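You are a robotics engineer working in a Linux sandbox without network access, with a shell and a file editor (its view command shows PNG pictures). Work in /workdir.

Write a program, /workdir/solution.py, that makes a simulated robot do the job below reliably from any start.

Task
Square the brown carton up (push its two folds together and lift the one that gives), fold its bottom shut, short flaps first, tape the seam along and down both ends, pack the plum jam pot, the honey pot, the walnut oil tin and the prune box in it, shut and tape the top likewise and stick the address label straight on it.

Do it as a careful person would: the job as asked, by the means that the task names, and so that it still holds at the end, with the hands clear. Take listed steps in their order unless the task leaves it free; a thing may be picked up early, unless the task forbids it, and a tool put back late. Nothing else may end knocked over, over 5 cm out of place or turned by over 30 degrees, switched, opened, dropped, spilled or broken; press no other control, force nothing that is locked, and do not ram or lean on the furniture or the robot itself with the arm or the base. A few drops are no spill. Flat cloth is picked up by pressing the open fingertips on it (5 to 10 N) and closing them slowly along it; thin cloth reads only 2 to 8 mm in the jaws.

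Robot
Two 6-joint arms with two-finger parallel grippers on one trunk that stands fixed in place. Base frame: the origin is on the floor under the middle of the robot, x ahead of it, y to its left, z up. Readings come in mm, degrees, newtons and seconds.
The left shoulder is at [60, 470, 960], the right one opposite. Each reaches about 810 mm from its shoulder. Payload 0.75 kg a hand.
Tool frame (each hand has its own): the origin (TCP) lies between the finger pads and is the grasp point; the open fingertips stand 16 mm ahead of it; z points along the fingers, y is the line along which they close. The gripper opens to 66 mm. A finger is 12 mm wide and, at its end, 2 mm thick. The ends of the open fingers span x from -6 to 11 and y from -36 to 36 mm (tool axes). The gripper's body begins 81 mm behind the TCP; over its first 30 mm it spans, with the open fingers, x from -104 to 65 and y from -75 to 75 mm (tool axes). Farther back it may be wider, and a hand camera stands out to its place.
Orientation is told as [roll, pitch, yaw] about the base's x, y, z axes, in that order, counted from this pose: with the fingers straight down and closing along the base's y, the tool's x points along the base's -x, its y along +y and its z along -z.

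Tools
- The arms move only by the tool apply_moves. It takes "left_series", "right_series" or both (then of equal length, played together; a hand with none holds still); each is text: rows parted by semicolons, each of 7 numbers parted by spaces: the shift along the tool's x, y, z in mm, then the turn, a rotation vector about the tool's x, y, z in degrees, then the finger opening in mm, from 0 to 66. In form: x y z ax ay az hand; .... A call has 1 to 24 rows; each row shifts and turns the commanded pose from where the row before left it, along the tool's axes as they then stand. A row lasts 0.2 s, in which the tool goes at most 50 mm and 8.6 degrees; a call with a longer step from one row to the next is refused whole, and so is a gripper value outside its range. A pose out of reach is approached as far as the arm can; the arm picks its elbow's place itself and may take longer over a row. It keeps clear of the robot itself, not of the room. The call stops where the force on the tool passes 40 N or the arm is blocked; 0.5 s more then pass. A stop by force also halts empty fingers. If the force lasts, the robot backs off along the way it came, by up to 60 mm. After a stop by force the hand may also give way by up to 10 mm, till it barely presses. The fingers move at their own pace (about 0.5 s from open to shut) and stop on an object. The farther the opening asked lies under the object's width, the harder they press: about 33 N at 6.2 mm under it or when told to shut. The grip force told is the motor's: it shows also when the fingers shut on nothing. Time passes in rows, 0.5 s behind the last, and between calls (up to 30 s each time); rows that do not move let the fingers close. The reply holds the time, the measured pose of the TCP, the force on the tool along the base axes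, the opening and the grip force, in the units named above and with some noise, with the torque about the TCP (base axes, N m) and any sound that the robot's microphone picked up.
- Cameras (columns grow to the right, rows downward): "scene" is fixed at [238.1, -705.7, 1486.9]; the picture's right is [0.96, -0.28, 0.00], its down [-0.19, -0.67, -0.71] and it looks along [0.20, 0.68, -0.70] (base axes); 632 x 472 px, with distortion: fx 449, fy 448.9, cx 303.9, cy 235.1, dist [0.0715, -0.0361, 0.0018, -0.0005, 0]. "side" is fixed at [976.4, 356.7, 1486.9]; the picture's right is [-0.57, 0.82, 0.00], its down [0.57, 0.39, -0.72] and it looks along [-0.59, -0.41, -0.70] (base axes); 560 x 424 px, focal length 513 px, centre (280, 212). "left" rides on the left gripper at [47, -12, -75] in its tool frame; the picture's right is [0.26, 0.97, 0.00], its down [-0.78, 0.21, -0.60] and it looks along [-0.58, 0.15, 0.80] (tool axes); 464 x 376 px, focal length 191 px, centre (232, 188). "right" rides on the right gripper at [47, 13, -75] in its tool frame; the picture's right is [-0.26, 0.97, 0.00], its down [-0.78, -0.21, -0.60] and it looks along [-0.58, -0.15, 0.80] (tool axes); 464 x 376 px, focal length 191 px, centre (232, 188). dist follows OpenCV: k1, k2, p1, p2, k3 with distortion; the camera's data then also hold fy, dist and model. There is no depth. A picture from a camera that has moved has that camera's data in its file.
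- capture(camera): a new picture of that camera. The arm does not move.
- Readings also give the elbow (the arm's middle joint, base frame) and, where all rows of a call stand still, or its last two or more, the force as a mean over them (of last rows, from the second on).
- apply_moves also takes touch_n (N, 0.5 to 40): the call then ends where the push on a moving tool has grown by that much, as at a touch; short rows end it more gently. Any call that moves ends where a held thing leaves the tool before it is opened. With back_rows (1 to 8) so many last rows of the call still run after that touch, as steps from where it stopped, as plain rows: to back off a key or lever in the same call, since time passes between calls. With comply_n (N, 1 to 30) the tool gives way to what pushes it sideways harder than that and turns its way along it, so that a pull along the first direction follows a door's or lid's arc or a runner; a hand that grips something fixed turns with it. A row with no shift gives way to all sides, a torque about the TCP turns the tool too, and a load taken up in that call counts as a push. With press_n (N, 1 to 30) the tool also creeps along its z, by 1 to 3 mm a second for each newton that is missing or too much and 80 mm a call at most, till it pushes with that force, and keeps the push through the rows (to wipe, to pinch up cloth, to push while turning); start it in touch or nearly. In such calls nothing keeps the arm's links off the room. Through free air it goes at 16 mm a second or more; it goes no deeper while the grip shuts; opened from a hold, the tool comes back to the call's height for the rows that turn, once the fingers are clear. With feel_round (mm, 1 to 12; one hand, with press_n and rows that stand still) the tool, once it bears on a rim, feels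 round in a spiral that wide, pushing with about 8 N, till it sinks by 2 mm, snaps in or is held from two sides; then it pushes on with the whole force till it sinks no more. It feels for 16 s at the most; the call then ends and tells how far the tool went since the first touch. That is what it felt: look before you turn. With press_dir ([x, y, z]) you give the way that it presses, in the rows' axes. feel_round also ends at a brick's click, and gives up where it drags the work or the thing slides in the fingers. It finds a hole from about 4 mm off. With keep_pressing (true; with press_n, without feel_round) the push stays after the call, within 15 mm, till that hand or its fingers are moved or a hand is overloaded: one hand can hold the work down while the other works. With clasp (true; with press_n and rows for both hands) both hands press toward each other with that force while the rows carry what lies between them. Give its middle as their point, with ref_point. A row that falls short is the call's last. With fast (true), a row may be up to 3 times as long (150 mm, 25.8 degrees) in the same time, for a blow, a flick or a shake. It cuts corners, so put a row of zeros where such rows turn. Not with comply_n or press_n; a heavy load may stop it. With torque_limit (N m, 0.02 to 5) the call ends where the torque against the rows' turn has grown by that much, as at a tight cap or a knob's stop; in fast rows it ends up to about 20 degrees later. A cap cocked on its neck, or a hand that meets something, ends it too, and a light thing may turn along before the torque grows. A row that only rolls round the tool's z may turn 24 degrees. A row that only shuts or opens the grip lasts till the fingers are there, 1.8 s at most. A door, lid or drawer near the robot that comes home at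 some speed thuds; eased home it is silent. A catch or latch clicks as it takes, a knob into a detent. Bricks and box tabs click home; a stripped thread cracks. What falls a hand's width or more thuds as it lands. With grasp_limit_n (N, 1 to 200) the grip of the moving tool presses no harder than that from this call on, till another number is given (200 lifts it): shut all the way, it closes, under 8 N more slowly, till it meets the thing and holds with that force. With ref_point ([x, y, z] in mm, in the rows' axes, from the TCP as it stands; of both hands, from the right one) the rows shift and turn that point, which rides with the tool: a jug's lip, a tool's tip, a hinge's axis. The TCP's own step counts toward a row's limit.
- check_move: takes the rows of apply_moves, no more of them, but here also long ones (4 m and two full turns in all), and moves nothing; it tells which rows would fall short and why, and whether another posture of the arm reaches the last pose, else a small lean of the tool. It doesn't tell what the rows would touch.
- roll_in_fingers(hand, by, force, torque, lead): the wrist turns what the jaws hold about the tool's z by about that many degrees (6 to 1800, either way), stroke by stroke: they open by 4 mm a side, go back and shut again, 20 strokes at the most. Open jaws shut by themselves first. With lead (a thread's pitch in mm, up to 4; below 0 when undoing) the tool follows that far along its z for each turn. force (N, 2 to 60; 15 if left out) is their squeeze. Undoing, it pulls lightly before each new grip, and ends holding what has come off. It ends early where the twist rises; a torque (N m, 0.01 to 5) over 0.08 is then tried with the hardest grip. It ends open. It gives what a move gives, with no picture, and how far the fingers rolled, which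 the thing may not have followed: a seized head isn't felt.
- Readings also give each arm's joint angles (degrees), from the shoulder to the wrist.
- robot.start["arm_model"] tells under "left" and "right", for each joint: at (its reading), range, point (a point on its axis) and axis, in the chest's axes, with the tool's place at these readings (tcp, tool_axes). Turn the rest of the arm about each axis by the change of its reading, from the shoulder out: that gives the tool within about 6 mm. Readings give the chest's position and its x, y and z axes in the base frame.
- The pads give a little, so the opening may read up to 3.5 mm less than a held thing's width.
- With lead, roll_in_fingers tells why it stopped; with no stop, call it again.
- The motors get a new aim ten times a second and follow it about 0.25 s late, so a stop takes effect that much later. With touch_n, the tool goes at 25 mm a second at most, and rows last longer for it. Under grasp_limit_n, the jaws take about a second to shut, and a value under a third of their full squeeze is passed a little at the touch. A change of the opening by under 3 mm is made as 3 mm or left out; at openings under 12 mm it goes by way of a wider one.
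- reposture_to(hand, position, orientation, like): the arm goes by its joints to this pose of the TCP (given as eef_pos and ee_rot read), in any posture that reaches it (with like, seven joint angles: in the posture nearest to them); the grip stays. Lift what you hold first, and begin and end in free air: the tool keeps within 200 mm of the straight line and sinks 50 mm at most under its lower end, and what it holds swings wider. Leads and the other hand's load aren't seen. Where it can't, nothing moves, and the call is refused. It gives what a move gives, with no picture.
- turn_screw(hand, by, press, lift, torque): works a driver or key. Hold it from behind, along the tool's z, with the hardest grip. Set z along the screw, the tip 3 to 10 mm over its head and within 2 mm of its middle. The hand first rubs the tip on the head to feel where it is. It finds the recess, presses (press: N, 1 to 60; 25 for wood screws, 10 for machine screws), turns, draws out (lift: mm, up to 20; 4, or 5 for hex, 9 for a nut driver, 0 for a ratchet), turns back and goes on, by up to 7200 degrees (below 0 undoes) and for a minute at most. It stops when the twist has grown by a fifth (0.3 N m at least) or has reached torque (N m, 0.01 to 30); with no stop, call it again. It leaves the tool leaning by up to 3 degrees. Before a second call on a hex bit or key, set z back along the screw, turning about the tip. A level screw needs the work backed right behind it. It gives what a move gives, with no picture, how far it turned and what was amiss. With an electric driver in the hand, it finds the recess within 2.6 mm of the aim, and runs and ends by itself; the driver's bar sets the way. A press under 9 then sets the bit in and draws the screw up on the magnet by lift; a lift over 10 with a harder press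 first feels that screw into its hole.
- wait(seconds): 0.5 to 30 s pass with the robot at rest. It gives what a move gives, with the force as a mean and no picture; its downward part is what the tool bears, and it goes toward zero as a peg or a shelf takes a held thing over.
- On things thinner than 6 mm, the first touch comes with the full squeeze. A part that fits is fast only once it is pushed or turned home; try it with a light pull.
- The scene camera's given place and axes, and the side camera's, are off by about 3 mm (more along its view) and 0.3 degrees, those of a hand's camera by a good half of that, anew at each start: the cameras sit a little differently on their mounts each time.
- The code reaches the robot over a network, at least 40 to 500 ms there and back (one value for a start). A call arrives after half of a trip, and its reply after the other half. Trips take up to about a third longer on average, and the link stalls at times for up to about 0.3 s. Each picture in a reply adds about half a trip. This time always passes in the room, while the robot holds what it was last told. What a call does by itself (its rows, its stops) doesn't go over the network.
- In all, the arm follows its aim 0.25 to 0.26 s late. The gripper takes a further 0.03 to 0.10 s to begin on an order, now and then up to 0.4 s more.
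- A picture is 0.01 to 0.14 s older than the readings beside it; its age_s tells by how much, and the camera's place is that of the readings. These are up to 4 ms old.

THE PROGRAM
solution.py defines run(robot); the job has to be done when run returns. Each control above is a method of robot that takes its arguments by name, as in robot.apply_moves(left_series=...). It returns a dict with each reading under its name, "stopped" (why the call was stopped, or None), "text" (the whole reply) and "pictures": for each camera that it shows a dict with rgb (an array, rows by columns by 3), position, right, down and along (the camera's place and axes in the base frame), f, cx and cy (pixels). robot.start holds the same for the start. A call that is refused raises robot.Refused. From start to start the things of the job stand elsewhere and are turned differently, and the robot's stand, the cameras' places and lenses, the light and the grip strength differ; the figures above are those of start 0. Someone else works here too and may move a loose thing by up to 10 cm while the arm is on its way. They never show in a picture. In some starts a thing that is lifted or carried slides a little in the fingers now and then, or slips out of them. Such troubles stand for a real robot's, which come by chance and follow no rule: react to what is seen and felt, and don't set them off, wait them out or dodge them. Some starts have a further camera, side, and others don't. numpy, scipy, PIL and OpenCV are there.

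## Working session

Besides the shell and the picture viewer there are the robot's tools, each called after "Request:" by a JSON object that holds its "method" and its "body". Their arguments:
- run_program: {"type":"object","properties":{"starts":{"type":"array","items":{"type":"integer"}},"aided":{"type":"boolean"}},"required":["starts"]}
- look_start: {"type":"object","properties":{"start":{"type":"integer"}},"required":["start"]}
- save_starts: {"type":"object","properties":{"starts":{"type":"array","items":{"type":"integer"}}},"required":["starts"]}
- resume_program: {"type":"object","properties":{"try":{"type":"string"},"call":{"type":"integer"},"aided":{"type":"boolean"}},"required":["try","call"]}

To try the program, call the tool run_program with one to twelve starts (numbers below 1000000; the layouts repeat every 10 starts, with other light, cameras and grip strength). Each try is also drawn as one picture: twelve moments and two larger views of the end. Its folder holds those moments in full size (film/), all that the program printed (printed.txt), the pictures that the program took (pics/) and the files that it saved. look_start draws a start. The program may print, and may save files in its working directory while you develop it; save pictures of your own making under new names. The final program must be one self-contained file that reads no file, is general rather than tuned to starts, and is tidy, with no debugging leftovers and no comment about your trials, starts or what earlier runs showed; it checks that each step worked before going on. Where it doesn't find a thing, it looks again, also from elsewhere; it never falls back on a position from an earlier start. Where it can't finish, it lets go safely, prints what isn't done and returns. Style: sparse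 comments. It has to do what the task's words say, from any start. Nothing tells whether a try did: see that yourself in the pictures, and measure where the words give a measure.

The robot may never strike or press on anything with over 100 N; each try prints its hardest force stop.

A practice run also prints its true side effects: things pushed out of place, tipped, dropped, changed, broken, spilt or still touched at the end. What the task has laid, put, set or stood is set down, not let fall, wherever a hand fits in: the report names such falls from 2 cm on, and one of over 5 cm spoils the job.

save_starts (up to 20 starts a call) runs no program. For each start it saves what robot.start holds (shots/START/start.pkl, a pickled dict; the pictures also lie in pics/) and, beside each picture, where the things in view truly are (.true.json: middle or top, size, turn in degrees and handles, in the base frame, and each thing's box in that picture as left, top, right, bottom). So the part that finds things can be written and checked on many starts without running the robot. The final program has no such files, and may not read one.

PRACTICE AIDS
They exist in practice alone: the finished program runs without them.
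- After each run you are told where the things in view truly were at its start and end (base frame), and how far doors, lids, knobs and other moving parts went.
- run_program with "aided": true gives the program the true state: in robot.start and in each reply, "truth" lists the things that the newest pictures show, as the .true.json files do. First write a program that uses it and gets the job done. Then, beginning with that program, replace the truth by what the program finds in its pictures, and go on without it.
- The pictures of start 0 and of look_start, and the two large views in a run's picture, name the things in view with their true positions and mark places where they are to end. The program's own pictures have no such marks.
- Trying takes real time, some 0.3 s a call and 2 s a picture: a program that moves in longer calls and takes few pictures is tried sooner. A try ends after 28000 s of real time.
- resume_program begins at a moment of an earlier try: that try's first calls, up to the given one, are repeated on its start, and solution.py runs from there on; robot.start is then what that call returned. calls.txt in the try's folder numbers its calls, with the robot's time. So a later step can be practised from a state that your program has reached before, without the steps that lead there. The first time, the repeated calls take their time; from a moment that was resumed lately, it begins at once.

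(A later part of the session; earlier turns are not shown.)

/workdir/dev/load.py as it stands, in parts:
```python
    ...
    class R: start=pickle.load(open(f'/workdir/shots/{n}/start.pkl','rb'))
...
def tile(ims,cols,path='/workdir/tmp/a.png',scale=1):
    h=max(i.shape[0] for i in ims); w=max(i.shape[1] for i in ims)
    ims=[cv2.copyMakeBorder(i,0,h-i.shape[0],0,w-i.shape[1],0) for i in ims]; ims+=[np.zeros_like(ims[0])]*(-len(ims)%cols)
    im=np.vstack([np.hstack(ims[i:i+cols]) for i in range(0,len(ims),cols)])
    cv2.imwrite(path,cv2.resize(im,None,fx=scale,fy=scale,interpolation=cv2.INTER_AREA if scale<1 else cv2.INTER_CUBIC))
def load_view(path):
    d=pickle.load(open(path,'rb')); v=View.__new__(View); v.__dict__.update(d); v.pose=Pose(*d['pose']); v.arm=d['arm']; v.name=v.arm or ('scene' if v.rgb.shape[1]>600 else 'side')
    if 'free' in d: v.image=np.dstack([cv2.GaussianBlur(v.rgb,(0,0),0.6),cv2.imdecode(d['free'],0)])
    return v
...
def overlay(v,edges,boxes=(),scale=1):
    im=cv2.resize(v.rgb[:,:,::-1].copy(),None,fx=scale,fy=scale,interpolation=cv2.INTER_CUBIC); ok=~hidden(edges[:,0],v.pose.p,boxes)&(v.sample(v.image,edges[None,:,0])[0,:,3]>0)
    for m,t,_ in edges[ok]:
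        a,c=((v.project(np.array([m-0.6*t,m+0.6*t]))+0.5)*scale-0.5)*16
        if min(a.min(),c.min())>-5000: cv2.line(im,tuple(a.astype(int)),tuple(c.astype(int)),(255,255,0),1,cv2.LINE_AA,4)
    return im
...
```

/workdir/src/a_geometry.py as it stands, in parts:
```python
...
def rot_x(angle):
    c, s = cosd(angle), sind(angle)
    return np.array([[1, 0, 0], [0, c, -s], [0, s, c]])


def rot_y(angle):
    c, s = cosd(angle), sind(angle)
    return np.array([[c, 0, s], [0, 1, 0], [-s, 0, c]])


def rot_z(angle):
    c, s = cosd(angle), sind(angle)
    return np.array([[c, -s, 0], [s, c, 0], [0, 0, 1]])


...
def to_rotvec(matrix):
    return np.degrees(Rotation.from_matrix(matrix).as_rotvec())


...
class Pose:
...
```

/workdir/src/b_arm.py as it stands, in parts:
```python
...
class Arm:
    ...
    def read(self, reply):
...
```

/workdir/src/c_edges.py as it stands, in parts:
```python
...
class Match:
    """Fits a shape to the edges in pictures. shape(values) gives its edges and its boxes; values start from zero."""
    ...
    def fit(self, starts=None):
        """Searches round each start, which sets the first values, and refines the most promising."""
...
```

View /workdir/tmp/a.png

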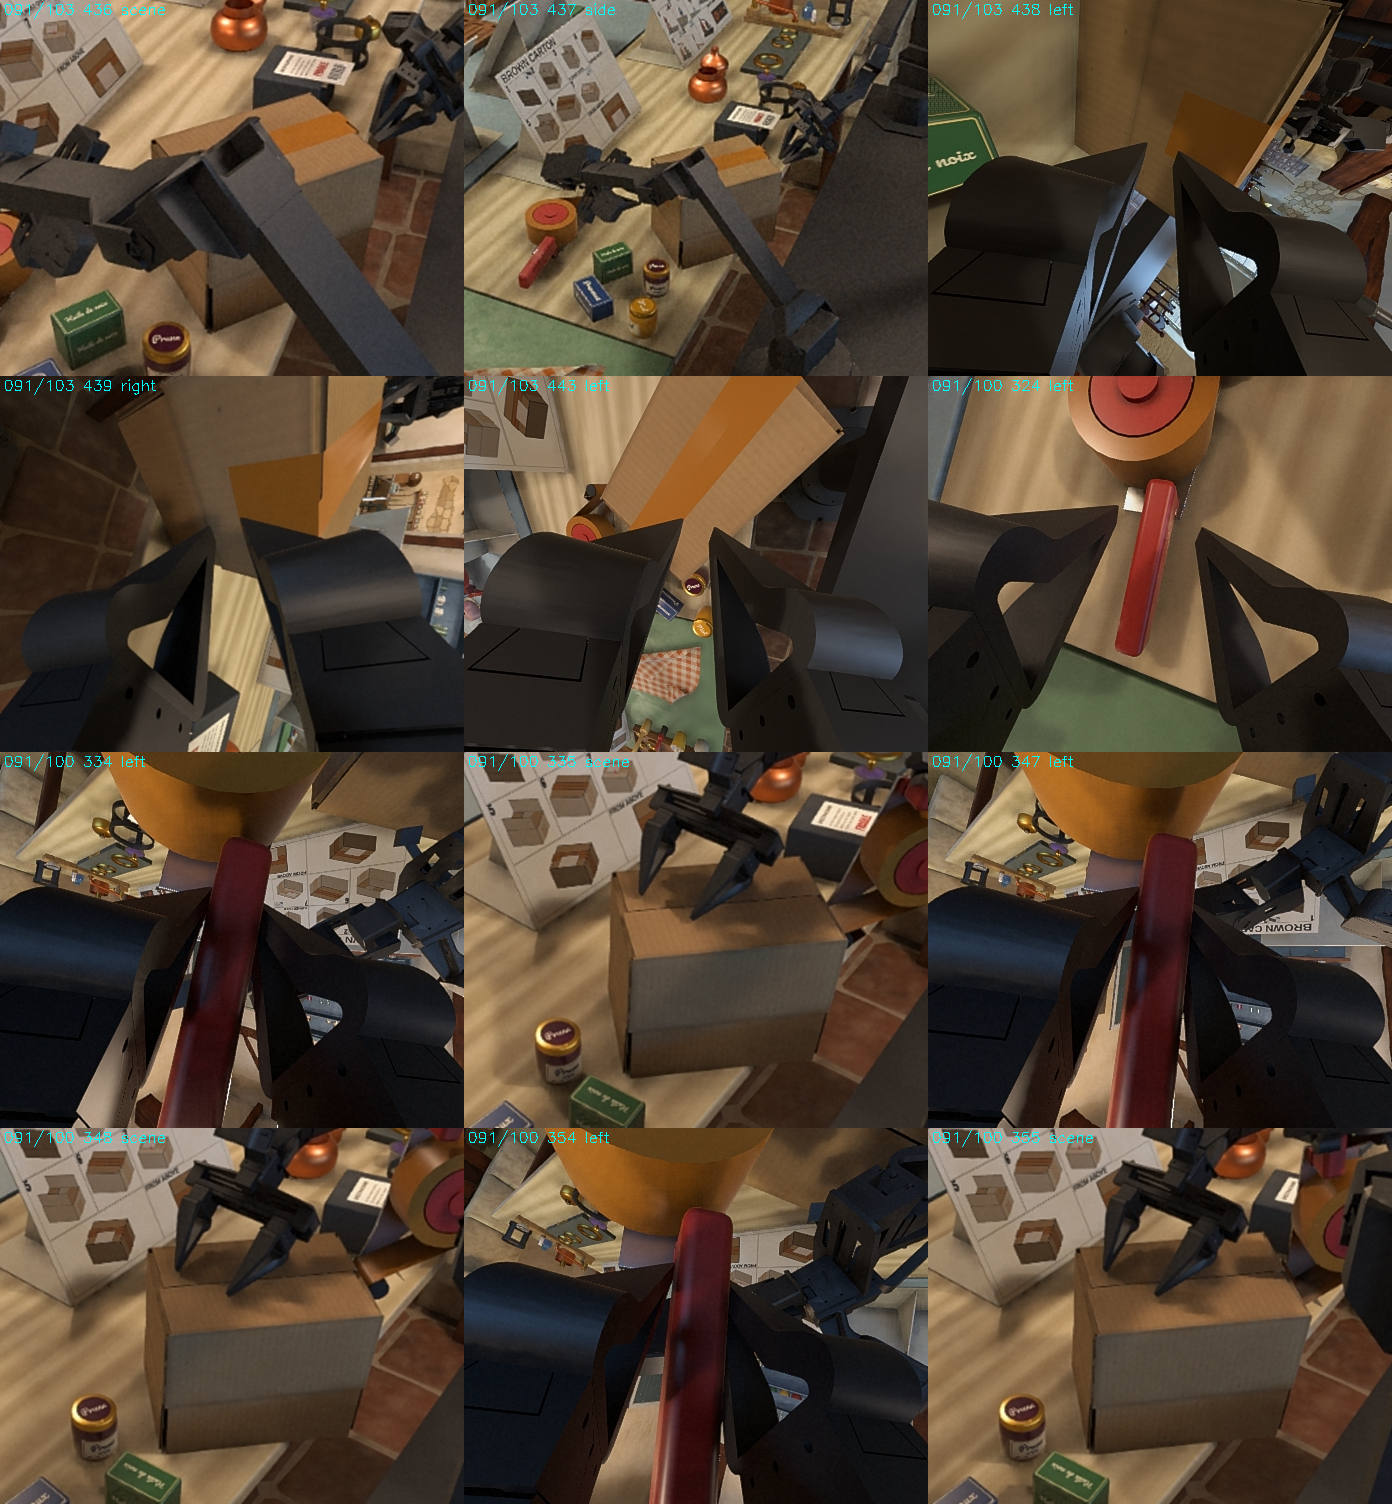

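```bash
cd /workdir && cat src/c_edges.py | sed -n 1,135p; cat dev/load.py; sed -n 1,92p dev/job.py
```

```text
def ramp(value, low, high):
    return np.clip((value - low) / (high - low), 0, 1)


def tones(rgb):
    """Logarithms of brightness, red over green and green over blue."""
    red, green, blue = np.moveaxis(np.log(rgb[..., :3] + 12.0), -1, 0)
    return green, red - green, green - blue


# How much a colour looks like that of a thing, from its tones.
COLOURS = {'card': lambda light, red, yellow: ramp(red, 0.13, 0.24) * ramp(yellow, 0.25, 0.38) * ramp(red - yellow, 0.2, 0.05),
           'plum': lambda light, red, yellow: ramp(red - yellow, 0.1, 0.4) * ramp(yellow, 0.3, 0.1) * ramp(light, 4.7, 4.2),
           'honey': lambda light, red, yellow: ramp(yellow - red, 0.45, 0.8) * ramp(red, 0.1, 0.25),
           'green': lambda light, red, yellow: ramp(red, -0.02, -0.14) * ramp(yellow, 0.25, 0.4),
           'blue': lambda light, red, yellow: ramp(yellow, 0.02, -0.15) * ramp(red, 0.25, 0.1),
           'red': lambda light, red, yellow: ramp(red - yellow, 0.08, 0.25) * ramp(red, 0.25, 0.4),
           'white': lambda light, red, yellow: ramp(light, 4.5, 4.9) * ramp(yellow, 0.32, 0.22) * ramp(red, 0.3, 0.2),
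           'any': lambda light, red, yellow: np.ones_like(light)}


def outline(corners, step=18):
    """Pieces of a convex polygon's border: middle, half length and the way to its inside."""
    pieces = []
    for a, b in zip(corners, np.roll(corners, -1, 0)):
        count = int(np.ceil(norm(b - a) / step))
        inward = np.mean(corners, 0) - a
        inward = unit(inward - unit(b - a) * (inward @ unit(b - a)))
        pieces += [(a + (b - a) * (k + 0.5) / count, (b - a) / count / 2, inward) for k in range(count)]
    return np.array(pieces)


def rectangle(length, width, centre=0 * Z, step=18):
    return outline(centre + vec((1, 1, 0), (-1, 1, 0), (-1, -1, 0), (1, -1, 0)) * (length / 2, width / 2, 0), step)


def circle(radius, centre=0 * Z, count=24):
    return outline(np.array([centre + radius * heading(angle) for angle in np.arange(count) * 360 / count]), radius)


def cuboid(size, centre):
    """Edges and box of a block."""
    faces = [rectangle(*size[:2], centre + side * size[2] / 2 * Z) for side in (1, -1)]
    return np.vstack(faces), [(Pose(centre), size / 2)]


def placed(pose, edges):
    return edges @ pose.R.T + vec(1, 0, 0)[:, None] * pose.p


def hidden(points, eye, boxes):
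    """Which of the points lie behind one of the boxes."""
    covered = np.zeros(len(points), bool)
    for frame, half in boxes:
        origin, ends = frame.inv @ eye, frame.inv @ (points + 4 * unit(eye - points))
        crossings = (vec(-1, 1)[:, None, None] * (half - 1) - origin) / (ends - origin + 1e-9)
        covered |= np.maximum(crossings.min(0).max(1), 0) < np.minimum(crossings.max(0).min(1), 1)
    return covered


def probe(view, edges, boxes, colour, reach):
    """Looks across the edges that are in sight for steps in colour.

    Gives their indices, the direction across each, the size of a pixel there, the offsets tried and the evidence at these."""
    middle, along, inward = edges.transpose(1, 0, 2)
    ray = middle - view.pose.p
    across, pixel = np.cross(unit(ray), along), np.abs(ray @ view.pose.R[:, 2]) / view.lens[0, 0]
    seen = (norm(across) > pixel) & (view.sample(view.image, middle[None])[0, :, 3] > 0)
    seen[seen] = ~hidden(middle[seen], view.pose.p, boxes)
    if not seen.any():
        return None
    across = unit(across[seen] * np.copysign(1, (across * inward).sum(1))[seen, None])
    middle, along, pixel = middle[seen], along[seen], pixel[seen]
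    step = np.maximum(reach / 24, 0.45 * pixel)
    offsets, gap = step[:, None] * np.arange(-24, 25), np.maximum(1.2 * pixel, step)[:, None]
    sides = []
    for shift in (offsets + gap, offsets - gap, offsets + 2.2 * gap):
        line = middle[:, None] + shift[..., None] * across[:, None]
        sides.append(np.mean([view.sample(view.image, line + share * along[:, None]) for share in (-0.75, -0.25, 0.25, 0.75)], 0))
    contrast = sum((gain * (inner - outer)) ** 2 for gain, inner, outer in zip((5, 18, 10), tones(sides[0]), tones(sides[1])))
    peak = contrast >= ndimage.maximum_filter1d(contrast, 3, axis=1)
    evidence = peak * contrast / (contrast + 1) * (0.15 + 0.85 * COLOURS[colour](*tones(sides[2])))
    usable = np.minimum(sides[0][..., 3], sides[1][..., 3]) > 250
    return np.flatnonzero(seen), across, pixel, offsets, np.where(usable, evidence, 0), usable


class Match:
    """Fits a shape to the edges in pictures. shape(values) gives its edges and its boxes; values start from zero."""

    def __init__(self, views, shape, spread, colour='any', slack=1.5):
        self.views, self.shape, self.spread, self.colour = views, shape, np.array(spread, float), colour
        self.slack = slack
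        self.centre = self.values = np.zeros(len(spread))
        self.random = np.random.default_rng(0)
        self.score, self.quality, self.support, self.doubt = 0.0, 0.0, 0.0, self.spread

    def measure(self, reach):
        edges, boxes = self.shape(self.values)
        slopes = np.stack([(self.shape(self.values + 0.1 * step)[0] - edges)[:, 0] / 0.1 for step in np.eye(len(self.values))], -1)
        found = [each for view in self.views for each in [probe(view, edges, boxes, self.colour, reach)] if each]
        if not found:
            return False
        index, across, self.pixel, self.offsets, self.evidence, self.usable = map(np.concatenate, zip(*found))
        self.slopes = np.einsum('ni,nik->nk', across, slopes[index])
        return True

    def search(self, reach, blur, share=1.0):
        """Takes the best of many random changes. Returns its score."""
        if not self.measure(reach):
            return 0.0
        width = (blur + self.pixel)[:, None, None]
        nearness = np.maximum(1 - ((self.offsets[:, :, None] - self.offsets[:, None]) / width) ** 2, 0)
        scores = np.where(self.usable, (self.evidence[:, None] * nearness).max(2), 0.3)
        scores[:, [0, -1]] = 0.15
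        step, rows, best = self.offsets[:, 25], np.arange(len(scores)), np.zeros(len(self.values))
        for stage in range(8):
            changed = self.random.random((500, len(best))) < (np.arange(len(best)) < 3 if stage < 2 else 0.35)
            tries = best + changed * self.random.normal(size=changed.shape) * self.spread * share * (1.2 if stage < 4 else 0.4)
            tries[0] = best
            cells = np.clip(np.rint(tries @ self.slopes.T / step) + 24, 0, 48).astype(int)
            total = scores[rows, cells].sum(1) - 0.6 * (((self.values + tries - self.centre) / self.spread) ** 2).sum(1)
            best = tries[total.argmax()]
        self.values = self.values + best
        return total.max() - 0.3 * len(rows)

    def polish(self, blur):
        if not self.measure(6):
            return
        change = np.zeros(len(self.values))
        for width in np.linspace(2 * blur, blur, 5):
            misses = self.offsets - (self.slopes @ change)[:, None]
            pulls = self.evidence ** 2 * np.exp(-0.5 * (misses / (width + 0.6 * self.pixel[:, None])) ** 2)
            trust = pulls.sum(1) / (pulls.sum(1) + 0.1)
            weights = trust / (self.slack + self.pixel) ** 2
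            normal = (self.slopes.T * weights) @ self.slopes + np.diag(self.spread ** -2)
import glob as _g
for _f in sorted(_g.glob('/workdir/src/*.py')): exec(compile(open(_f).read(),_f,'exec'))
import pickle,os,json,time,sys
np.set_printoptions(precision=1,suppress=True,linewidth=200)
def fake_body(n):
    class R: start=pickle.load(open(f'/workdir/shots/{n}/start.pkl','rb'))
    return Body(R)
def set_cal(arms,values):
    for arm,own in zip(arms,values.reshape(2,18)):
        arm.offsets, arm.mount = own[:6], Pose.small(own[12:]); arm.base = Pose(arm.shoulder) @ Pose.small(own[6:12]) @ Pose(-arm.shoulder); arm.pose=arm.pose_at(arm.q)
def ortho(v,z,x0,x1,y0,y1,s,grid=50):
    xs=np.arange(x1,x0,-1/s); ys=np.arange(y1,y0,-1/s)
    P=np.stack([*np.meshgrid(xs,ys,indexing='ij'),np.full((len(xs),len(ys)),z)],-1); uv=v.project(P).astype(np.float32)
    im=cv2.remap(v.rgb[:,:,::-1].copy(),uv[...,0],uv[...,1],cv2.INTER_CUBIC)
    if grid:
        for x in range(int(np.ceil(x0/grid)*grid),int(x1),grid):
            cv2.line(im,(0,int((x1-x)*s)),(im.shape[1],int((x1-x)*s)),(255,255,0),1); cv2.putText(im,str(x),(2,int((x1-x)*s)-2),0,0.4,(255,255,255))
        for y in range(int(np.ceil(y0/grid)*grid),int(y1),grid):
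            cv2.line(im,(int((y1-y)*s),0),(int((y1-y)*s),im.shape[0]),(255,255,0),1); cv2.putText(im,str(y),(int((y1-y)*s)+2,12),0,0.4,(255,255,255))
    return im
def tile(ims,cols,path='/workdir/tmp/a.png',scale=1):
    h=max(i.shape[0] for i in ims); w=max(i.shape[1] for i in ims)
    ims=[cv2.copyMakeBorder(i,0,h-i.shape[0],0,w-i.shape[1],0) for i in ims]; ims+=[np.zeros_like(ims[0])]*(-len(ims)%cols)
    im=np.vstack([np.hstack(ims[i:i+cols]) for i in range(0,len(ims),cols)])
    cv2.imwrite(path,cv2.resize(im,None,fx=scale,fy=scale,interpolation=cv2.INTER_AREA if scale<1 else cv2.INTER_CUBIC))
def load_view(path):
    d=pickle.load(open(path,'rb')); v=View.__new__(View); v.__dict__.update(d); v.pose=Pose(*d['pose']); v.arm=d['arm']; v.name=v.arm or ('scene' if v.rgb.shape[1]>600 else 'side')
    if 'free' in d: v.image=np.dstack([cv2.GaussianBlur(v.rgb,(0,0),0.6),cv2.imdecode(d['free'],0)])
    return v
class DevMixin:
    """call counting, marks, truth, saved views"""
    n=0; truth={}
    def call(s,control,**k):
        r=super().call(control,**k); s.n+=1; s.last=r; s.last_control=control
        if r.get('truth'): s.truth={t['name'].replace('brown carton','c'):t for t in r['truth']}
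        if control!='capture':
            pickle.dump((s.n,r['t'],bool(r.get('stopped')),[(a.q,a.aim_q,a.force,np.array(r.get(a.name+'_torque',[0,0,0])),a.width) for a in s.arms]),open('log.pkl','ab'))
            extra=[l for l in r['text'].split('\n') if l.strip() and not l.startswith(('t:','left_','right_','chest')) and 'joints allow' not in l and 'stops so far' not in l]
            if extra or r.get('stopped'): print('  >>',s.n,str(r.get('stopped'))[:70],[e[:110] for e in extra if not e.startswith('stopped')])
        return r
    def mark(s,tag=''):
        if s.last_control=='capture': s.call('wait',seconds=0.5)
        def flat(o):
            if isinstance(o,Pose): return ('#P',o.p,o.R)
            if isinstance(o,Arm): return ('#A',o.name)
            if isinstance(o,Thing): return ('#K',*next((n,i) for n in THINGS for i,k in enumerate(GOODS.get(n,[THINGS[n]])) if k is o))
            if isinstance(o,dict): return {flat(k):flat(v) for k,v in o.items()}
            if isinstance(o,list): return [flat(v) for v in o]
            if type(o).__name__ in globals() and hasattr(o,'__dict__') and not isinstance(o,type): return ('#O',type(o).__name__,flat(o.__dict__))
            if isinstance(o,tuple): return ('#T',tuple(flat(v) for v in o))
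            return o
        st=flat({k:v for k,v in s.__dict__.items() if k not in('robot','last','arms','left','right','pictures') and k[0]!='_'}); arms=[flat(a.__dict__) for a in s.arms]
        pickle.dump((st,arms),open(f'state_{s.n}.pkl','wb')); print('MARK',tag,s.n)
    @classmethod
    def resume(cls,robot,run,n):
        s=cls.__new__(cls); st,arms=pickle.load(open(f'/workdir/runs/{run}/state_{n}.pkl','rb'))
        s.arms=[Arm.__new__(Arm),Arm.__new__(Arm)]; s.left,s.right=s.arms
        def un(o):
            if isinstance(o,tuple):
                if o[0]=='#P': return Pose(o[1],o[2])
                if o[0]=='#K': return GOODS.get(o[1],[THINGS[o[1]]])[o[2]]
                if o[0]=='#A': return s.arms[o[1]=='right']
                if o[0]=='#T': return tuple(un(v) for v in o[1])
                if o[0]=='#O': x=globals()[o[1]].__new__(globals()[o[1]]); x.__dict__.update(un(o[2])); return x
            if isinstance(o,dict): return {un(k):un(v) for k,v in o.items()}
            if isinstance(o,list): return [un(v) for v in o]
            return o
        for a,d in zip(s.arms,arms): a.__dict__.update(un(d))
        s.__dict__.update(un(st)); s.robot=robot
        for a in s.arms:
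            if not hasattr(a,'sent'): a.sent=a.aim_nominal; a.push=np.zeros(3); a.push_at=TIP
            if not hasattr(a,'lag'): a.lag=np.zeros(3)
            if not hasattr(a,'slip'): a.slip=np.zeros(6)
            if not hasattr(a,'load'): a.load=np.zeros((0,3))
            if not hasattr(a,'adrift'): a.adrift=False
        if not hasattr(s,'kinds'): s.kinds=dict(THINGS); s.contents=[]
        if not hasattr(s,'things'): s.things={'goods':[(Pose((450,310,770)),vec(130,100,32))],'gun':[(Pose((677,211,769)),vec(63,154,29))],'feeder':[(Pose((445,-340,778)),vec(80,60,38))]}
        if robot is not None: s.last=robot.start
        return s
    def pic(s,cam,tag=None):
        name=cam if isinstance(cam,str) else cam.name
        return s.view(name)
    def keep(s,v,tag=None):
        pickle.dump(dict(free=cv2.imencode('.png',v.image[...,3])[1],q=getattr(v,'q',None),on_tool=v.arm and (v.on_tool.p,v.on_tool.R),qs=[a.q for a in s.arms],rgb=v.rgb,lens=v.lens,dist=v.dist,pose=(v.pose.p,v.pose.R),arm=v.arm and v.arm.name,truth=s.truth,tools=[(a.pose.p,a.pose.R,a.width) for a in s.arms]),open(f'v{s.n:04d}{"_"+tag if tag else ""}.pkl','wb'))
    def show(s,tag='',*names):
        o=[''.join(w[0] for w in n.split()[1:])+f"={t['now']:.0f}" for n,t in s.truth.items() if 'now' in t]
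        c=s.truth.get('c'); print(tag,s.n,(c['centre'],c['yaw'],c['tilt']) if c else '',' '.join(o),*[(t['centre'],t['yaw'],t['tilt']) for n,t in s.truth.items() if any(k in n for k in names)])
    def snap(s,tag='',guess=None,cams=('scene',)):
        t={}
        for c in cams: s.pic(c); t.update(s.truth)
        s.truth=t
        if type(s.robot).__name__=='Fake': s.c=guess or s.c; s.things['carton']=s.c.boxes(); return s.c
        s.c=true_carton(t,guess or s.c); s.things['carton']=s.c.boxes(); print(tag,s.n,desc(s.c)); return s.c
    def st(s,a,tag=''): print(' ',tag,a.name[0],a.pose.p,'e',a.pose.p-a.aim.p,'de',to_rotvec(a.pose.R@a.aim.R.T),'f',a.force,'w',a.width,'q',a.q.round().astype(int))
    def goto(s,a,pose,flip=False):
        q=[q for q in a.solutions(pose) if (q[4]<0)==flip]
        if not q: raise Failure(f'no posture {pose.p}')
        s.swing(a,q[0])
class Dev(DevMixin,Traveller):
    @classmethod
    def fresh(cls,robot,n):
        s=cls(robot); set_cal(s.arms,pickle.load(open(f'/workdir/dev/cal{n}.pkl','rb')))
        dx,dy,dw={3:(2,-6,-0.6),14:(5.5,0.5,0.3)}[n]; g=(Pose((473+dx,-40+dy,0),rot_z(dw))@Pose((-473,40,0))).inv
        for a in s.arms: a.base=g@a.base; a.pose=a.pose_at(a.q)
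        return s
def tip(p,R): return Pose.placing(TIP,np.asarray(p,float),R)
def cam_aim(a,pos,target,down):
    cam=Pose(vec(47,-12,-75),axes(vec(-.58,.15,.8),x=vec(.26,.97,0))) if a.name=='left' else Pose(vec(47,13,-75),axes(vec(-.58,-.15,.8),x=vec(-.26,.97,0)))
    return Pose(pos,axes(np.asarray(target,float)-pos,y=np.asarray(down,float)))@cam.inv
def gunpose(p,az,beta):
    t=heading(az); return Pose(p,np.column_stack([cosd(beta)*t+sind(beta)*Z,-sind(beta)*t+cosd(beta)*Z,np.cross(t,Z)]))
def look_pose(a,pos,target,down=Z,off=18):
    P=cam_aim(a,pos,target,down); right=unit(np.cross(down,np.asarray(target,float)-pos))
    return P.turned(-off*right,np.asarray(pos,float))
def rate(a,poses):
    o=[]
    for q in a.solutions(poses[0]):
        p=a.track(dense(poses),q)
        if p is not None: o.append((round(min(a.margin(x) for x in p)),round(min(abs(x[4]) for x in p)),bool(q[4]<0),p))
    return o
def gap(a,qa,ga,c,qc,gc):
    from scipy.spatial.distance import cdist
    (A,ra),(B,rb)=a.shell(qa,ga),c.shell(qc,gc); return (cdist(A,B)-ra[:,None]-rb).min()
def read_log(run):
    o=[]; f=open(_g.glob(f'/workdir/runs/{run}*/log.pkl')[0],'rb')
    while True:
        try: o.append(pickle.load(f))
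        except EOFError: return o
def jac(a,q):
    P=a.nominal(q); J=[]
    for e in np.eye(6):
        Q=a.nominal(q+0.01*e); J.append(np.r_[(Q.p-P.p)/1000/np.radians(0.01),to_rotvec(Q.R@P.R.T)/0.01])
    return np.array(J).T
def true_carton(truth,guess):
    """fit the model to the listed parts"""
    obs=[]; folds=dict(guess.folds); sh=guess.shear
    for n,t in truth.items():
        w=n.split()
        if w[0]!='c' or len(w)==2: continue
        if len(w)==1: obs.append((lambda c:c.wall('front').p,t['centre']))
        elif w[2]=='wall': obs.append((lambda c,s=w[1]:c.wall(s).p,t['centre'])); sh=t['now'] if w[1]!='back' else 180-t['now']
        else:
            e=TOP if w[2]=='top' else BOTTOM; folds[w[1],e]=t['now']
            obs.append((lambda c,s=w[1],e=e:c.hinge(s,e).p,t['pivot'])); obs.append((lambda c,s=w[1],e=e:c.flap(s,e)@vec(0,0,38),t['centre']))
    mk=lambda x:Carton(guess.pose@Pose.small(x),sh,folds)
    r=least_squares(lambda x:np.concatenate([f(mk(x))-p for f,p in obs]+[1e-3*x]),np.zeros(6))
    if np.abs(r.fun).max()>2.5: print('  truth fit',np.abs(r.fun).max().round(1))
    return mk(r.x)
def desc(c):
    P=c.pose; return f"p{P.p} az{P.yaw:.1f} up{P.R[:,2].round(2).tolist()} sh{c.shear:.0f} "+' '.join(f"{s[0]}{'t' if e>0 else 'b'}={v:.0f}" for (s,e),v in c.folds.items() if abs(v)>2)
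def lying(x,y,yaw=0,shear=2): 
    c=Carton(Pose(R=axes(X,x=Y)),shear); return c.but(Pose((x,y,742),rot_z(yaw))@Pose(-c.wall('front').p)@c.pose)
def upright(x,y,az,shear=90,folds=None,end=BOTTOM,gap=0): return Carton(Pose((x,y,0),rot_z(az)@rot_x(180*(end==BOTTOM))),shear,folds).resting(gap)
GUNPTS=np.vstack([block((-12,170),(0,30),(-29,29),step=25),block((174,294),(23,43),(-20,20),step=25)]+[vec(103,60,0)+50*heading(a)+Z*z for a in range(0,360,30) for z in (-25,25)])
def true_gun(t,guess):
    t=t['red tape gun']
    def f(x):
        G=guess@Pose.small(x); r=[G@vec(140,50.5,0)-t['centre'],(np.degrees(np.arccos(np.clip(-G.R[2,2],-1,1)))-t['tilt'])*np.ones(1),1e-2*x]
        if abs(G.R[2,0])<0.93: r.append(cosd(np.degrees(np.arcsin(G.R[2,0])))*wrap(G.yaw-180-t['yaw'])*np.ones(1))
        else: r.append(np.zeros(1))
        if 'handles' in t: r.append(G@vec(234,33.5,0)-t['handles'][0])
        return np.concatenate(r)
    return guess@Pose.small(least_squares(f,np.zeros(6)).x)

def load_survey(run):
    """body with calibration, live views, merged truth"""
    n=int(run.split('start')[1]); b=fake_body(n if n<20 else 0); vs=[]; T={}
    set_cal(b.arms,pickle.load(open(f'/workdir/runs/{run}/cal.pkl','rb')))
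    for p in sorted(_g.glob(f'/workdir/runs/{run}/v*.pkl')):
        d=pickle.load(open(p,'rb')); v=View.__new__(View); v.rgb,v.lens,v.dist=d['rgb'],d['lens'],d['dist']; v.arm={'left':b.left,'right':b.right}.get(d['arm']); v.tag=p[:-4].split('_')[-1]; v.truth=d['truth']
        v.name=d['arm'] or ('scene' if v.rgb.shape[1]>600 else 'side'); v.qs=d['qs']; v.widths=[t[2] for t in d['tools']]
        if v.arm: v.q=d['q']; v.on_tool=Pose(*d['on_tool'])
        else: v.told=Pose(*d['pose'])
        v.locate(); vs.append(v); T.update(d['truth'])
    return b,vs,T
def prep(b,v):
    for a,q,w in zip(b.arms,v.qs,v.widths): a.q=q; a.pose=a.pose_at(q); a.width=w
    v.blot_out([p for a in b.arms for p in a.bodies(a is v.arm)])
def overlay(v,edges,boxes=(),scale=1):
    im=cv2.resize(v.rgb[:,:,::-1].copy(),None,fx=scale,fy=scale,interpolation=cv2.INTER_CUBIC); ok=~hidden(edges[:,0],v.pose.p,boxes)&(v.sample(v.image,edges[None,:,0])[0,:,3]>0)
    for m,t,_ in edges[ok]:
        a,c=((v.project(np.array([m-0.6*t,m+0.6*t]))+0.5)*scale-0.5)*16
        if min(a.min(),c.min())>-5000: cv2.line(im,tuple(a.astype(int)),tuple(c.astype(int)),(255,255,0),1,cv2.LINE_AA,4)
    return im
exec(compile(open('/workdir/dev/job.py').read(),'/workdir/dev/job.py','exec'))
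# Watch: the real Job, logging (against the truth if aided) into dev.txt. DryJob: no pictures, for dev/dry.py
import traceback,contextlib
def fc(c): return (c.pose.p,c.pose.R,c.shear,dict(c.folds),c.taped)
def uc(t): return Carton(Pose(t[0],t[1]),*t[2:])
def where(k=2):
    f=sys._getframe(k); o=[]
    while f and len(o)<2:
        if '/src/' in f.f_code.co_filename and f.f_code.co_name not in('look','expect','spot','come_to','look_again','<lambda>','<listcomp>'): o.append(f'{f.f_code.co_name}:{f.f_lineno}')
        f=f.f_back
    return o[0] if o else '?'
TRUE_NAME={'label':'address label','tape gun':'red tape gun'}
def true_place(T,name,guess):
    if name=='tape gun': return true_gun(T,guess)
    t=T[TRUE_NAME.get(name,name)]; return Pose(vec(*t['centre'])-((THINGS[name].bulk[0][1][2])*Z if name in GOODS else 0),rot_z(guess.yaw+wrap(t['yaw']+90-guess.yaw,180)))
def cerr(c,t):
    d=t.pose.inv@c.pose.p; tilt=norm(to_rotvec(c.pose.R@t.pose.R.T)[:2]); yaw=to_rotvec(c.pose.R@t.pose.R.T)[2]
    f={f"{s[0]}{'t' if e>0 else 'b'}":round(v-t.folds[s,e]) for (s,e),v in c.folds.items() if abs(v-t.folds[s,e])>4}
    worst=max(norm(c.points()-t.points()))
    return worst,f"err{(c.pose.p-t.pose.p).round(1).tolist()} yaw{yaw:.1f} tilt{tilt:.0f} sh{c.shear-t.shear:.1f} {f or ''} worst{worst:.0f}"
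def read_truth(run):
    o={}; f=open(f'/workdir/runs/{run}/truth.pkl','rb')
    while True:
        try: n,t=pickle.load(f); o[n]=t
        except EOFError: return o
class Watch(DevMixin,Job):
    hybrid=False; blind=False; gauge=Pose(); _recent=(); _seen={}; _match=None; known={}; _fits=0; _qs=()
    def call(s,control,**k):
        r=super().call(control,**k)
        if r.get('truth'): pickle.dump((s.n,s.truth),open('truth.pkl','ab'))
        if control=='capture' and r.get('truth'):
            s._seen={**s._seen,**s.truth}
            for n,t in s.truth.items():
                o=s.known.get(n)
                if o and n in [*GOODS,'red tape gun','address label'] and norm(vec(*t['centre'])-o['centre'])>6 and s.left.grip>0 and s.right.grip>0: print('   MOVED',s.n,n,o['centre'],t['centre'],t['tilt'])
            s.known={**s.known,**s.truth}
        return r
    def view(s,camera,**k):
        v=super().view(camera,**k); s.keep(v); s._recent=[*s._recent[-30:],s.n]; return v
    def true(s,guess):
        if not any(n[:2] in('c','c ') for n in s._seen): return None
        t=true_carton(s._seen,guess.but(s.gauge.inv@guess.pose)); return t.but(s.gauge@t.pose)
    def accept(s,m,*a): s._match=m; s._qs=[*s._qs,m.quality]; return super().accept(m,*a)
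    def watched(s,tag,g,f):
        before=s.carton; s._seen={}; n0=s.n; s._qs=[]; t0=time.process_time(); err=None
        try: ok=f()
        except Failure as e: err=e; ok=False
        t=s.true(g); m=s._match; w,e=cerr(s.carton,t) if t else (0,'')
        print(f"{tag}{s.n} {where(3)} {'' if ok is not False else 'UNSEEN '}q{'/'.join(f'{q:.2f}' for q in s._qs)} n{m.support:.0f} {e} {'BAD' if w>9 else ''}\n      {desc(t or s.carton)}")
        pickle.dump(dict(views=[n for n in s._recent if n>n0][-4:],before=fc(before),guess=fc(g),fit=fc(s.carton),true=t and fc(t),where=where(3)),open(f'look{s.n:04d}.pkl','wb'))
        if err: raise err
        return ok
    def look(s,guess=None): return s.watched('L',guess or s.carton,lambda:Job.look(s,guess))
    def look_again(s,*g): return s.watched('AGAIN',g[0],lambda:Job.look_again(s,*g))
    def review(s,*flaps):
        b=s.carton; super().review(*flaps)
        for f in flaps:
            if b.folds[f]!=s.carton.folds[f]: print(f'REVISED{s.n} {where()} {f} {b.folds[f]:.0f}->{s.carton.folds[f]:.0f}')
    def perr(s,name):
        if TRUE_NAME.get(name,name) not in s.known: return ''
        P=s.places[name]; t=s.gauge@true_place(s.known,name,s.gauge.inv@P); return f"err{(P.p-t.p).round(1).tolist()} yaw{0 if 'pot' in name else wrap(P.yaw-t.yaw):.1f}"
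    def spot(s,name,views,*a,**k):
        p=super().spot(name,views,*a,**k); print(f'S{s.n} {where()} {name}',(f'{p.p} {p.yaw:.0f} '+s.perr(name)) if p else 'UNSEEN'); return p
    def find_good(s,name):
        p=super().find_good(name); t=s.known.get(name); print(f'FOUND{s.n} {name} lie{GOODS[name].index(s.kinds[name])} {p.p} {p.yaw:.0f}',t and (s.gauge@vec(*t['centre']),t['yaw'],t['tilt'])); return p
    def lift(s,name,pick):
        print(f'   lift{s.n} {name} room{s.room(s.left,pick,120):.0f} at{pick.p} yaw{pick.yaw:.0f}'); return super().lift(name,pick)
    def align(s,camera):
        m=super().align(camera); print('align',camera,m.values,f'q{m.quality:.2f} n{m.support:.0f}',camera in s.fixed); return m
    def calibrate(s):
        print('cameras',list(s.fixed),'blind',s.blind)
        if s.blind: s.fixed.pop('side',None)
        return super().calibrate()
    def survey(s):
        t0=time.process_time(); super().survey()
        pickle.dump([(a.offsets,a.base.p,a.base.R,a.mount.p,a.mount.R) for a in s.arms],open('arms.pkl','wb'))
        if s.known:
            ns=[n for n in s.places if n!='tape gun']; A=np.array([true_place(s.known,n,s.places[n]).p for n in ns]); B=np.array([s.places[n].p for n in ns])
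            mk=lambda x:Pose(vec(*x[:2],0)).turned(x[2]*Z,vec(470,0,0)); x=least_squares(lambda x:(mk(x)@A-B)[:,:2].ravel(),np.zeros(3),loss='soft_l1').x; s.gauge=mk(x); print('gauge',x,f'cpu{time.process_time()-t0:.0f}')
            s._seen=s.known; t=s.true(s.carton); print('   carton',cerr(s.carton,t)[1],desc(t))
        for n in s.places: print('  ',n,s.places[n].p,round(s.places[n].yaw),s.perr(n))
    def check_hold(s):
        L=s.left; s._seen={}
        try: return super().check_hold()
        finally:
            o=f"H{s.n} {where()} {s.hold.p} g{to_rotvec(s.hold.R@rot_z(180))[1]:.1f} w{L.width} roller{s.top.inv@(L.pose@s.hold.inv.p)}"
            if 'red tape gun' in s._seen:
                g=s.gauge@true_gun(s._seen,s.gauge.inv@L.pose@s.hold.inv); h=g.inv@L.pose; o+=f" TRUE {h.p} {to_rotvec(h.R@rot_z(180))} roller{s.top.inv@g.p}"
            print(o)
    def set_grip(s,arm,width,**k):
        r=super().set_grip(arm,width,**k)
        if width==0: print(f'   grip{s.n} {where()} {arm.name[0]} w{arm.width}')
        return r
```

```bash
cd /workdir && sed -n 135,170p src/c_edges.py; cat > tmp/hfit.py <<'EOF'
exec(open('/workdir/dev/load.py').read())
import re
def holdfit(v,last,tool,pried,starts,spread=(8,2,2,4,1,2)):
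    hold = lambda values: Pose(vec(last.p[0], *USUAL_HOLD.p[1:]) + values[3:], rot_z(values[1]) @ rot_x(values[2]) @ rot_y(values[0]) @ last.R)
    shape = lambda values: THINGS['tape gun'].at(tool @ hold(values).inv)
    m=Match([v], shape, spread, slack=0.3).fit(starts); m.hold=hold(m.values); m.sh=shape(m.values); return m
if __name__=='__main__':
    ims=[]
    for n in (334,347,354):
        f=f'runs/091_start100/v{n:04d}.pkl'; v=load_view(f); d=pickle.load(open(f,'rb')); tool=Pose(*d['tools'][0][:2])
        for x in (0,8,16):
            m=holdfit(v,USUAL_HOLD,tool,0,[(g,0,0,x) for g in (0,12,-12)])
            print(n,x,m.hold.p,to_rotvec(m.hold.R@rot_z(180)),f'q{m.quality:.2f} s{m.score:.1f} n{m.support:.0f}',m.doubt)
            ims.append(overlay(v,*m.sh))
    tile(ims,3)
EOF
python tmp/hfit.py; grep -h "^H.*tape_near_end:10[01]" runs/09[01]_start*/dev.txt runs/08[5-9]_start*/dev.txt| sed 's/roller\[[^]]*\]//g' | sort -t'[' -k3 | awk 'NR<8 || NR>0' | tail -70
```

```text
            normal = (self.slopes.T * weights) @ self.slopes + np.diag(self.spread ** -2)
            wanted = (pulls * misses).sum(1) / (pulls.sum(1) + 1e-9)
            change += np.linalg.solve(normal, self.slopes.T @ (weights * wanted) - (self.values + change - self.centre) / self.spread ** 2)
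        self.values, self.doubt = self.values + change, np.sqrt(np.linalg.inv(normal).diagonal())
        self.support = trust.sum()
        self.quality = self.support / (len(trust) + 3)

    def fit(self, starts=None):
        """Searches round each start, which sets the first values, and refines the most promising."""
        tried = []
        for start in [[]] if starts is None else starts:
            self.centre = self.values = np.r_[start, np.zeros(len(self.spread) - len(start))]
            tried.append((self.search(34, 5), self.centre, self.values))
        refined = []
        for _, self.centre, self.values in sorted(tried, key=lambda each: -each[0])[:3]:
            self.search(24, 4, 0.6)
            refined.append((self.search(12, 2.5, 0.3), self.centre, self.values))
        self.score, self.centre, self.values = max(refined, key=lambda each: each[0])
        for blur in (1.2, 0.8):
            self.polish(blur)
        return self


def spots(views, colour, height, region, size, count=4):
    """Places on a level plane where the pictures agree on a patch of this colour and about this size."""
    grid = block(*region, (height, height), step=2)
    grid = grid.reshape(-1, (grid[:, 0] == grid[0, 0]).sum(), 3)
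    votes, weights = 0.0, 0.05
    for view in views:
        seen, ray = view.sample(view.image, grid), grid - view.pose.p
        weight = (seen[..., 3] > 250) * (ray[..., 2] / norm(ray)) ** 2 * 250 / norm(ray)
        votes, weights = votes + weight * COLOURS[colour](*tones(seen)), weights + weight
    inner, outer = (ndimage.gaussian_filter(votes / weights, size * share / 2) for share in (0.3, 0.9))
    score = inner - outer
    peaks = np.argwhere((score == ndimage.maximum_filter(score, 15)) & (score > 0.06))
    return [grid[i, j] for i, j in sorted(peaks, key=lambda peak: -score[tuple(peak)])[:count]]
334 0 [174.8  33.3   2.6] [  0.4 -47.   -2.1] q0.69 s15.6 n39 [0.6 0.2 0.5 0.4 0.2 0.5]
334 8 [192.7  33.1   2.4] [ -0.7 -41.   -0.5] q0.82 s19.3 n34 [1.  0.2 0.5 0.8 0.2 1. ]
334 16 [191.7  32.4   3.5] [ -1.2 -41.   -1.3] q0.81 s18.9 n34 [1.  0.2 0.5 0.8 0.2 1. ]
347 0 [180.5  35.3   2.2] [  3.9 -16.1   0. ] q0.71 s16.4 n39 [0.5 0.2 0.7 0.2 0.2 0.7]
347 8 [191.3  33.2   6.2] [  1.8 -40.5   2.3] q0.76 s16.9 n31 [1.1 0.2 0.6 0.7 0.2 0.9]
347 16 [191.9  33.1   5.3] [  2.  -41.3   2. ] q0.76 s18.0 n31 [1.1 0.2 0.6 0.8 0.2 0.9]
354 0 [180.8  35.1   1.7] [  6.4 -15.4   1.1] q0.69 s14.0 n38 [0.4 0.2 0.7 0.2 0.2 0.7]
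354 8 [194.3  33.6   3.2] [  4.5 -41.9   4.1] q0.76 s14.8 n31 [1.1 0.2 0.6 0.9 0.2 0.9]
354 16 [194.   33.7   3.5] [  3.8 -42.2   4.1] q0.77 s15.4 n32 [1.1 0.2 0.6 0.9 0.2 0.9]
H771 tape_near_end:101 [181.1  33.3   1.3] g-39.1 w21.8  TRUE [180.5  31.8   1.6] [  3.1 -41.6  -0.6] 
H765 tape_near_end:101 [183.   32.1   0.5] g-41.2 w21.7  TRUE [180.8  34.2   1.8] [ -5.8 -39.9   2.7] 
H362 tape_near_end:101 [181.6  32.8  -1.5] g-44.2 w21.8  TRUE [181.6  32.7  -1.6] [ -4.7 -42.7   2.1] 
H362 tape_near_end:101 [180.5  32.9   0.6] g-27.3 w22.0  TRUE [181.7  34.4  -3. ] [  7.  -27.7  -1.2] 
H335 tape_near_end:101 [181.8  32.3   0.9] g-41.2 w21.7  TRUE [181.8  35.8  -1.7] [  5.1 -41.6  -2. ] 
H719 tape_near_end:101 [182.2  32.3  -1.4] g-42.0 w21.8  TRUE [181.9  32.9  -1. ] [ -4.7 -40.5   2.2] 
H360 tape_near_end:101 [181.7  33.    1.1] g-45.3 w21.6  TRUE [182.   34.6  -0.2] [  5.8 -46.8  -2.4] 
H336 tape_near_end:101 [181.5  33.2   0.8] g-35.9 w21.7  TRUE [182.1  32.6   0.8] [  2.1 -36.   -0.4] 
H340 tape_near_end:101 [181.5  33.4   0.5] g-34.9 w21.6  TRUE [182.2  35.1  -2.5] [  0.3 -34.5  -0.1] 
H723 tape_near_end:101 [182.7  33.4  -2.2] g-39.2 w21.6  TRUE [182.4  34.3  -5.6] [ -1.2 -38.1   0.7] 
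H712 tape_near_end:101 [182.6  33.6   1.1] g-39.1 w21.7  TRUE [182.8  33.3   2.4] [ -5.8 -38.6   2.4] 
H339 tape_near_end:101 [184.2  32.9   2.9] g-55.2 w21.8  TRUE [182.8  34.3   0.6] [  5.4 -55.9  -2.8] 
H358 tape_near_end:101 [182.   33.8   2.6] g-39.5 w21.8  TRUE [183.   33.5   0.4] [  6.9 -41.3  -2.8] 
H474 tape_near_end:101 [184.2  33.    1.4] g-53.6 w21.6  TRUE [183.1  34.4   0.2] [ -3.6 -52.6   1.6] 
H360 tape_near_end:101 [184.5  33.4   3.4] g-54.8 w21.6  TRUE [183.1  34.9   1.7] [  4.3 -55.   -2.9] 
H791 tape_near_end:101 [183.4  33.5   3.7] g-41.5 w21.8  TRUE [183.2  34.    4.9] [ -3.3 -41.1   1.7] 
H731 tape_near_end:101 [184.7  33.   -4.6] g-57.8 w21.8  TRUE [183.6  34.2  -5. ] [  5.3 -59.   -2.3] 
H591 tape_near_end:101 [186.   33.4   7.4] g-52.7 w21.9  TRUE [184.1  33.4   4.6] [  7.3 -53.3  -3.7] 
H769 tape_near_end:101 [180.4  32.9   0.5] g-44.1 w21.6  TRUE [184.1  36.2  -4.2] [  3.2 -40.6  -1.9] 
H358 tape_near_end:101 [183.1  33.1   2.1] g-27.8 w21.7  TRUE [184.2  33.9   0.9] [ -6.4 -26.6   2. ] 
H337 tape_near_end:101 [183.4  32.5  -0.8] g-41.3 w21.8  TRUE [184.5  33.7  -2.5] [  6.1 -42.1  -2.6] 
H716 tape_near_end:101 [185.4  32.5   1.8] g-33.9 w21.7  TRUE [184.5  35.    0.8] [ -9.3 -34.2   3.5] 
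H774 tape_near_end:101 [186.6  32.6  -1.5] g-41.9 w21.6  TRUE [187.9  33.9  -1. ] [ -4.3 -40.9   2. ] 
H335 tape_near_end:101 [174.8  33.3   2.6] g-45.7 w21.7  TRUE [195.2  33.3   2. ] [ -6.2 -43.1   1.4] 
```

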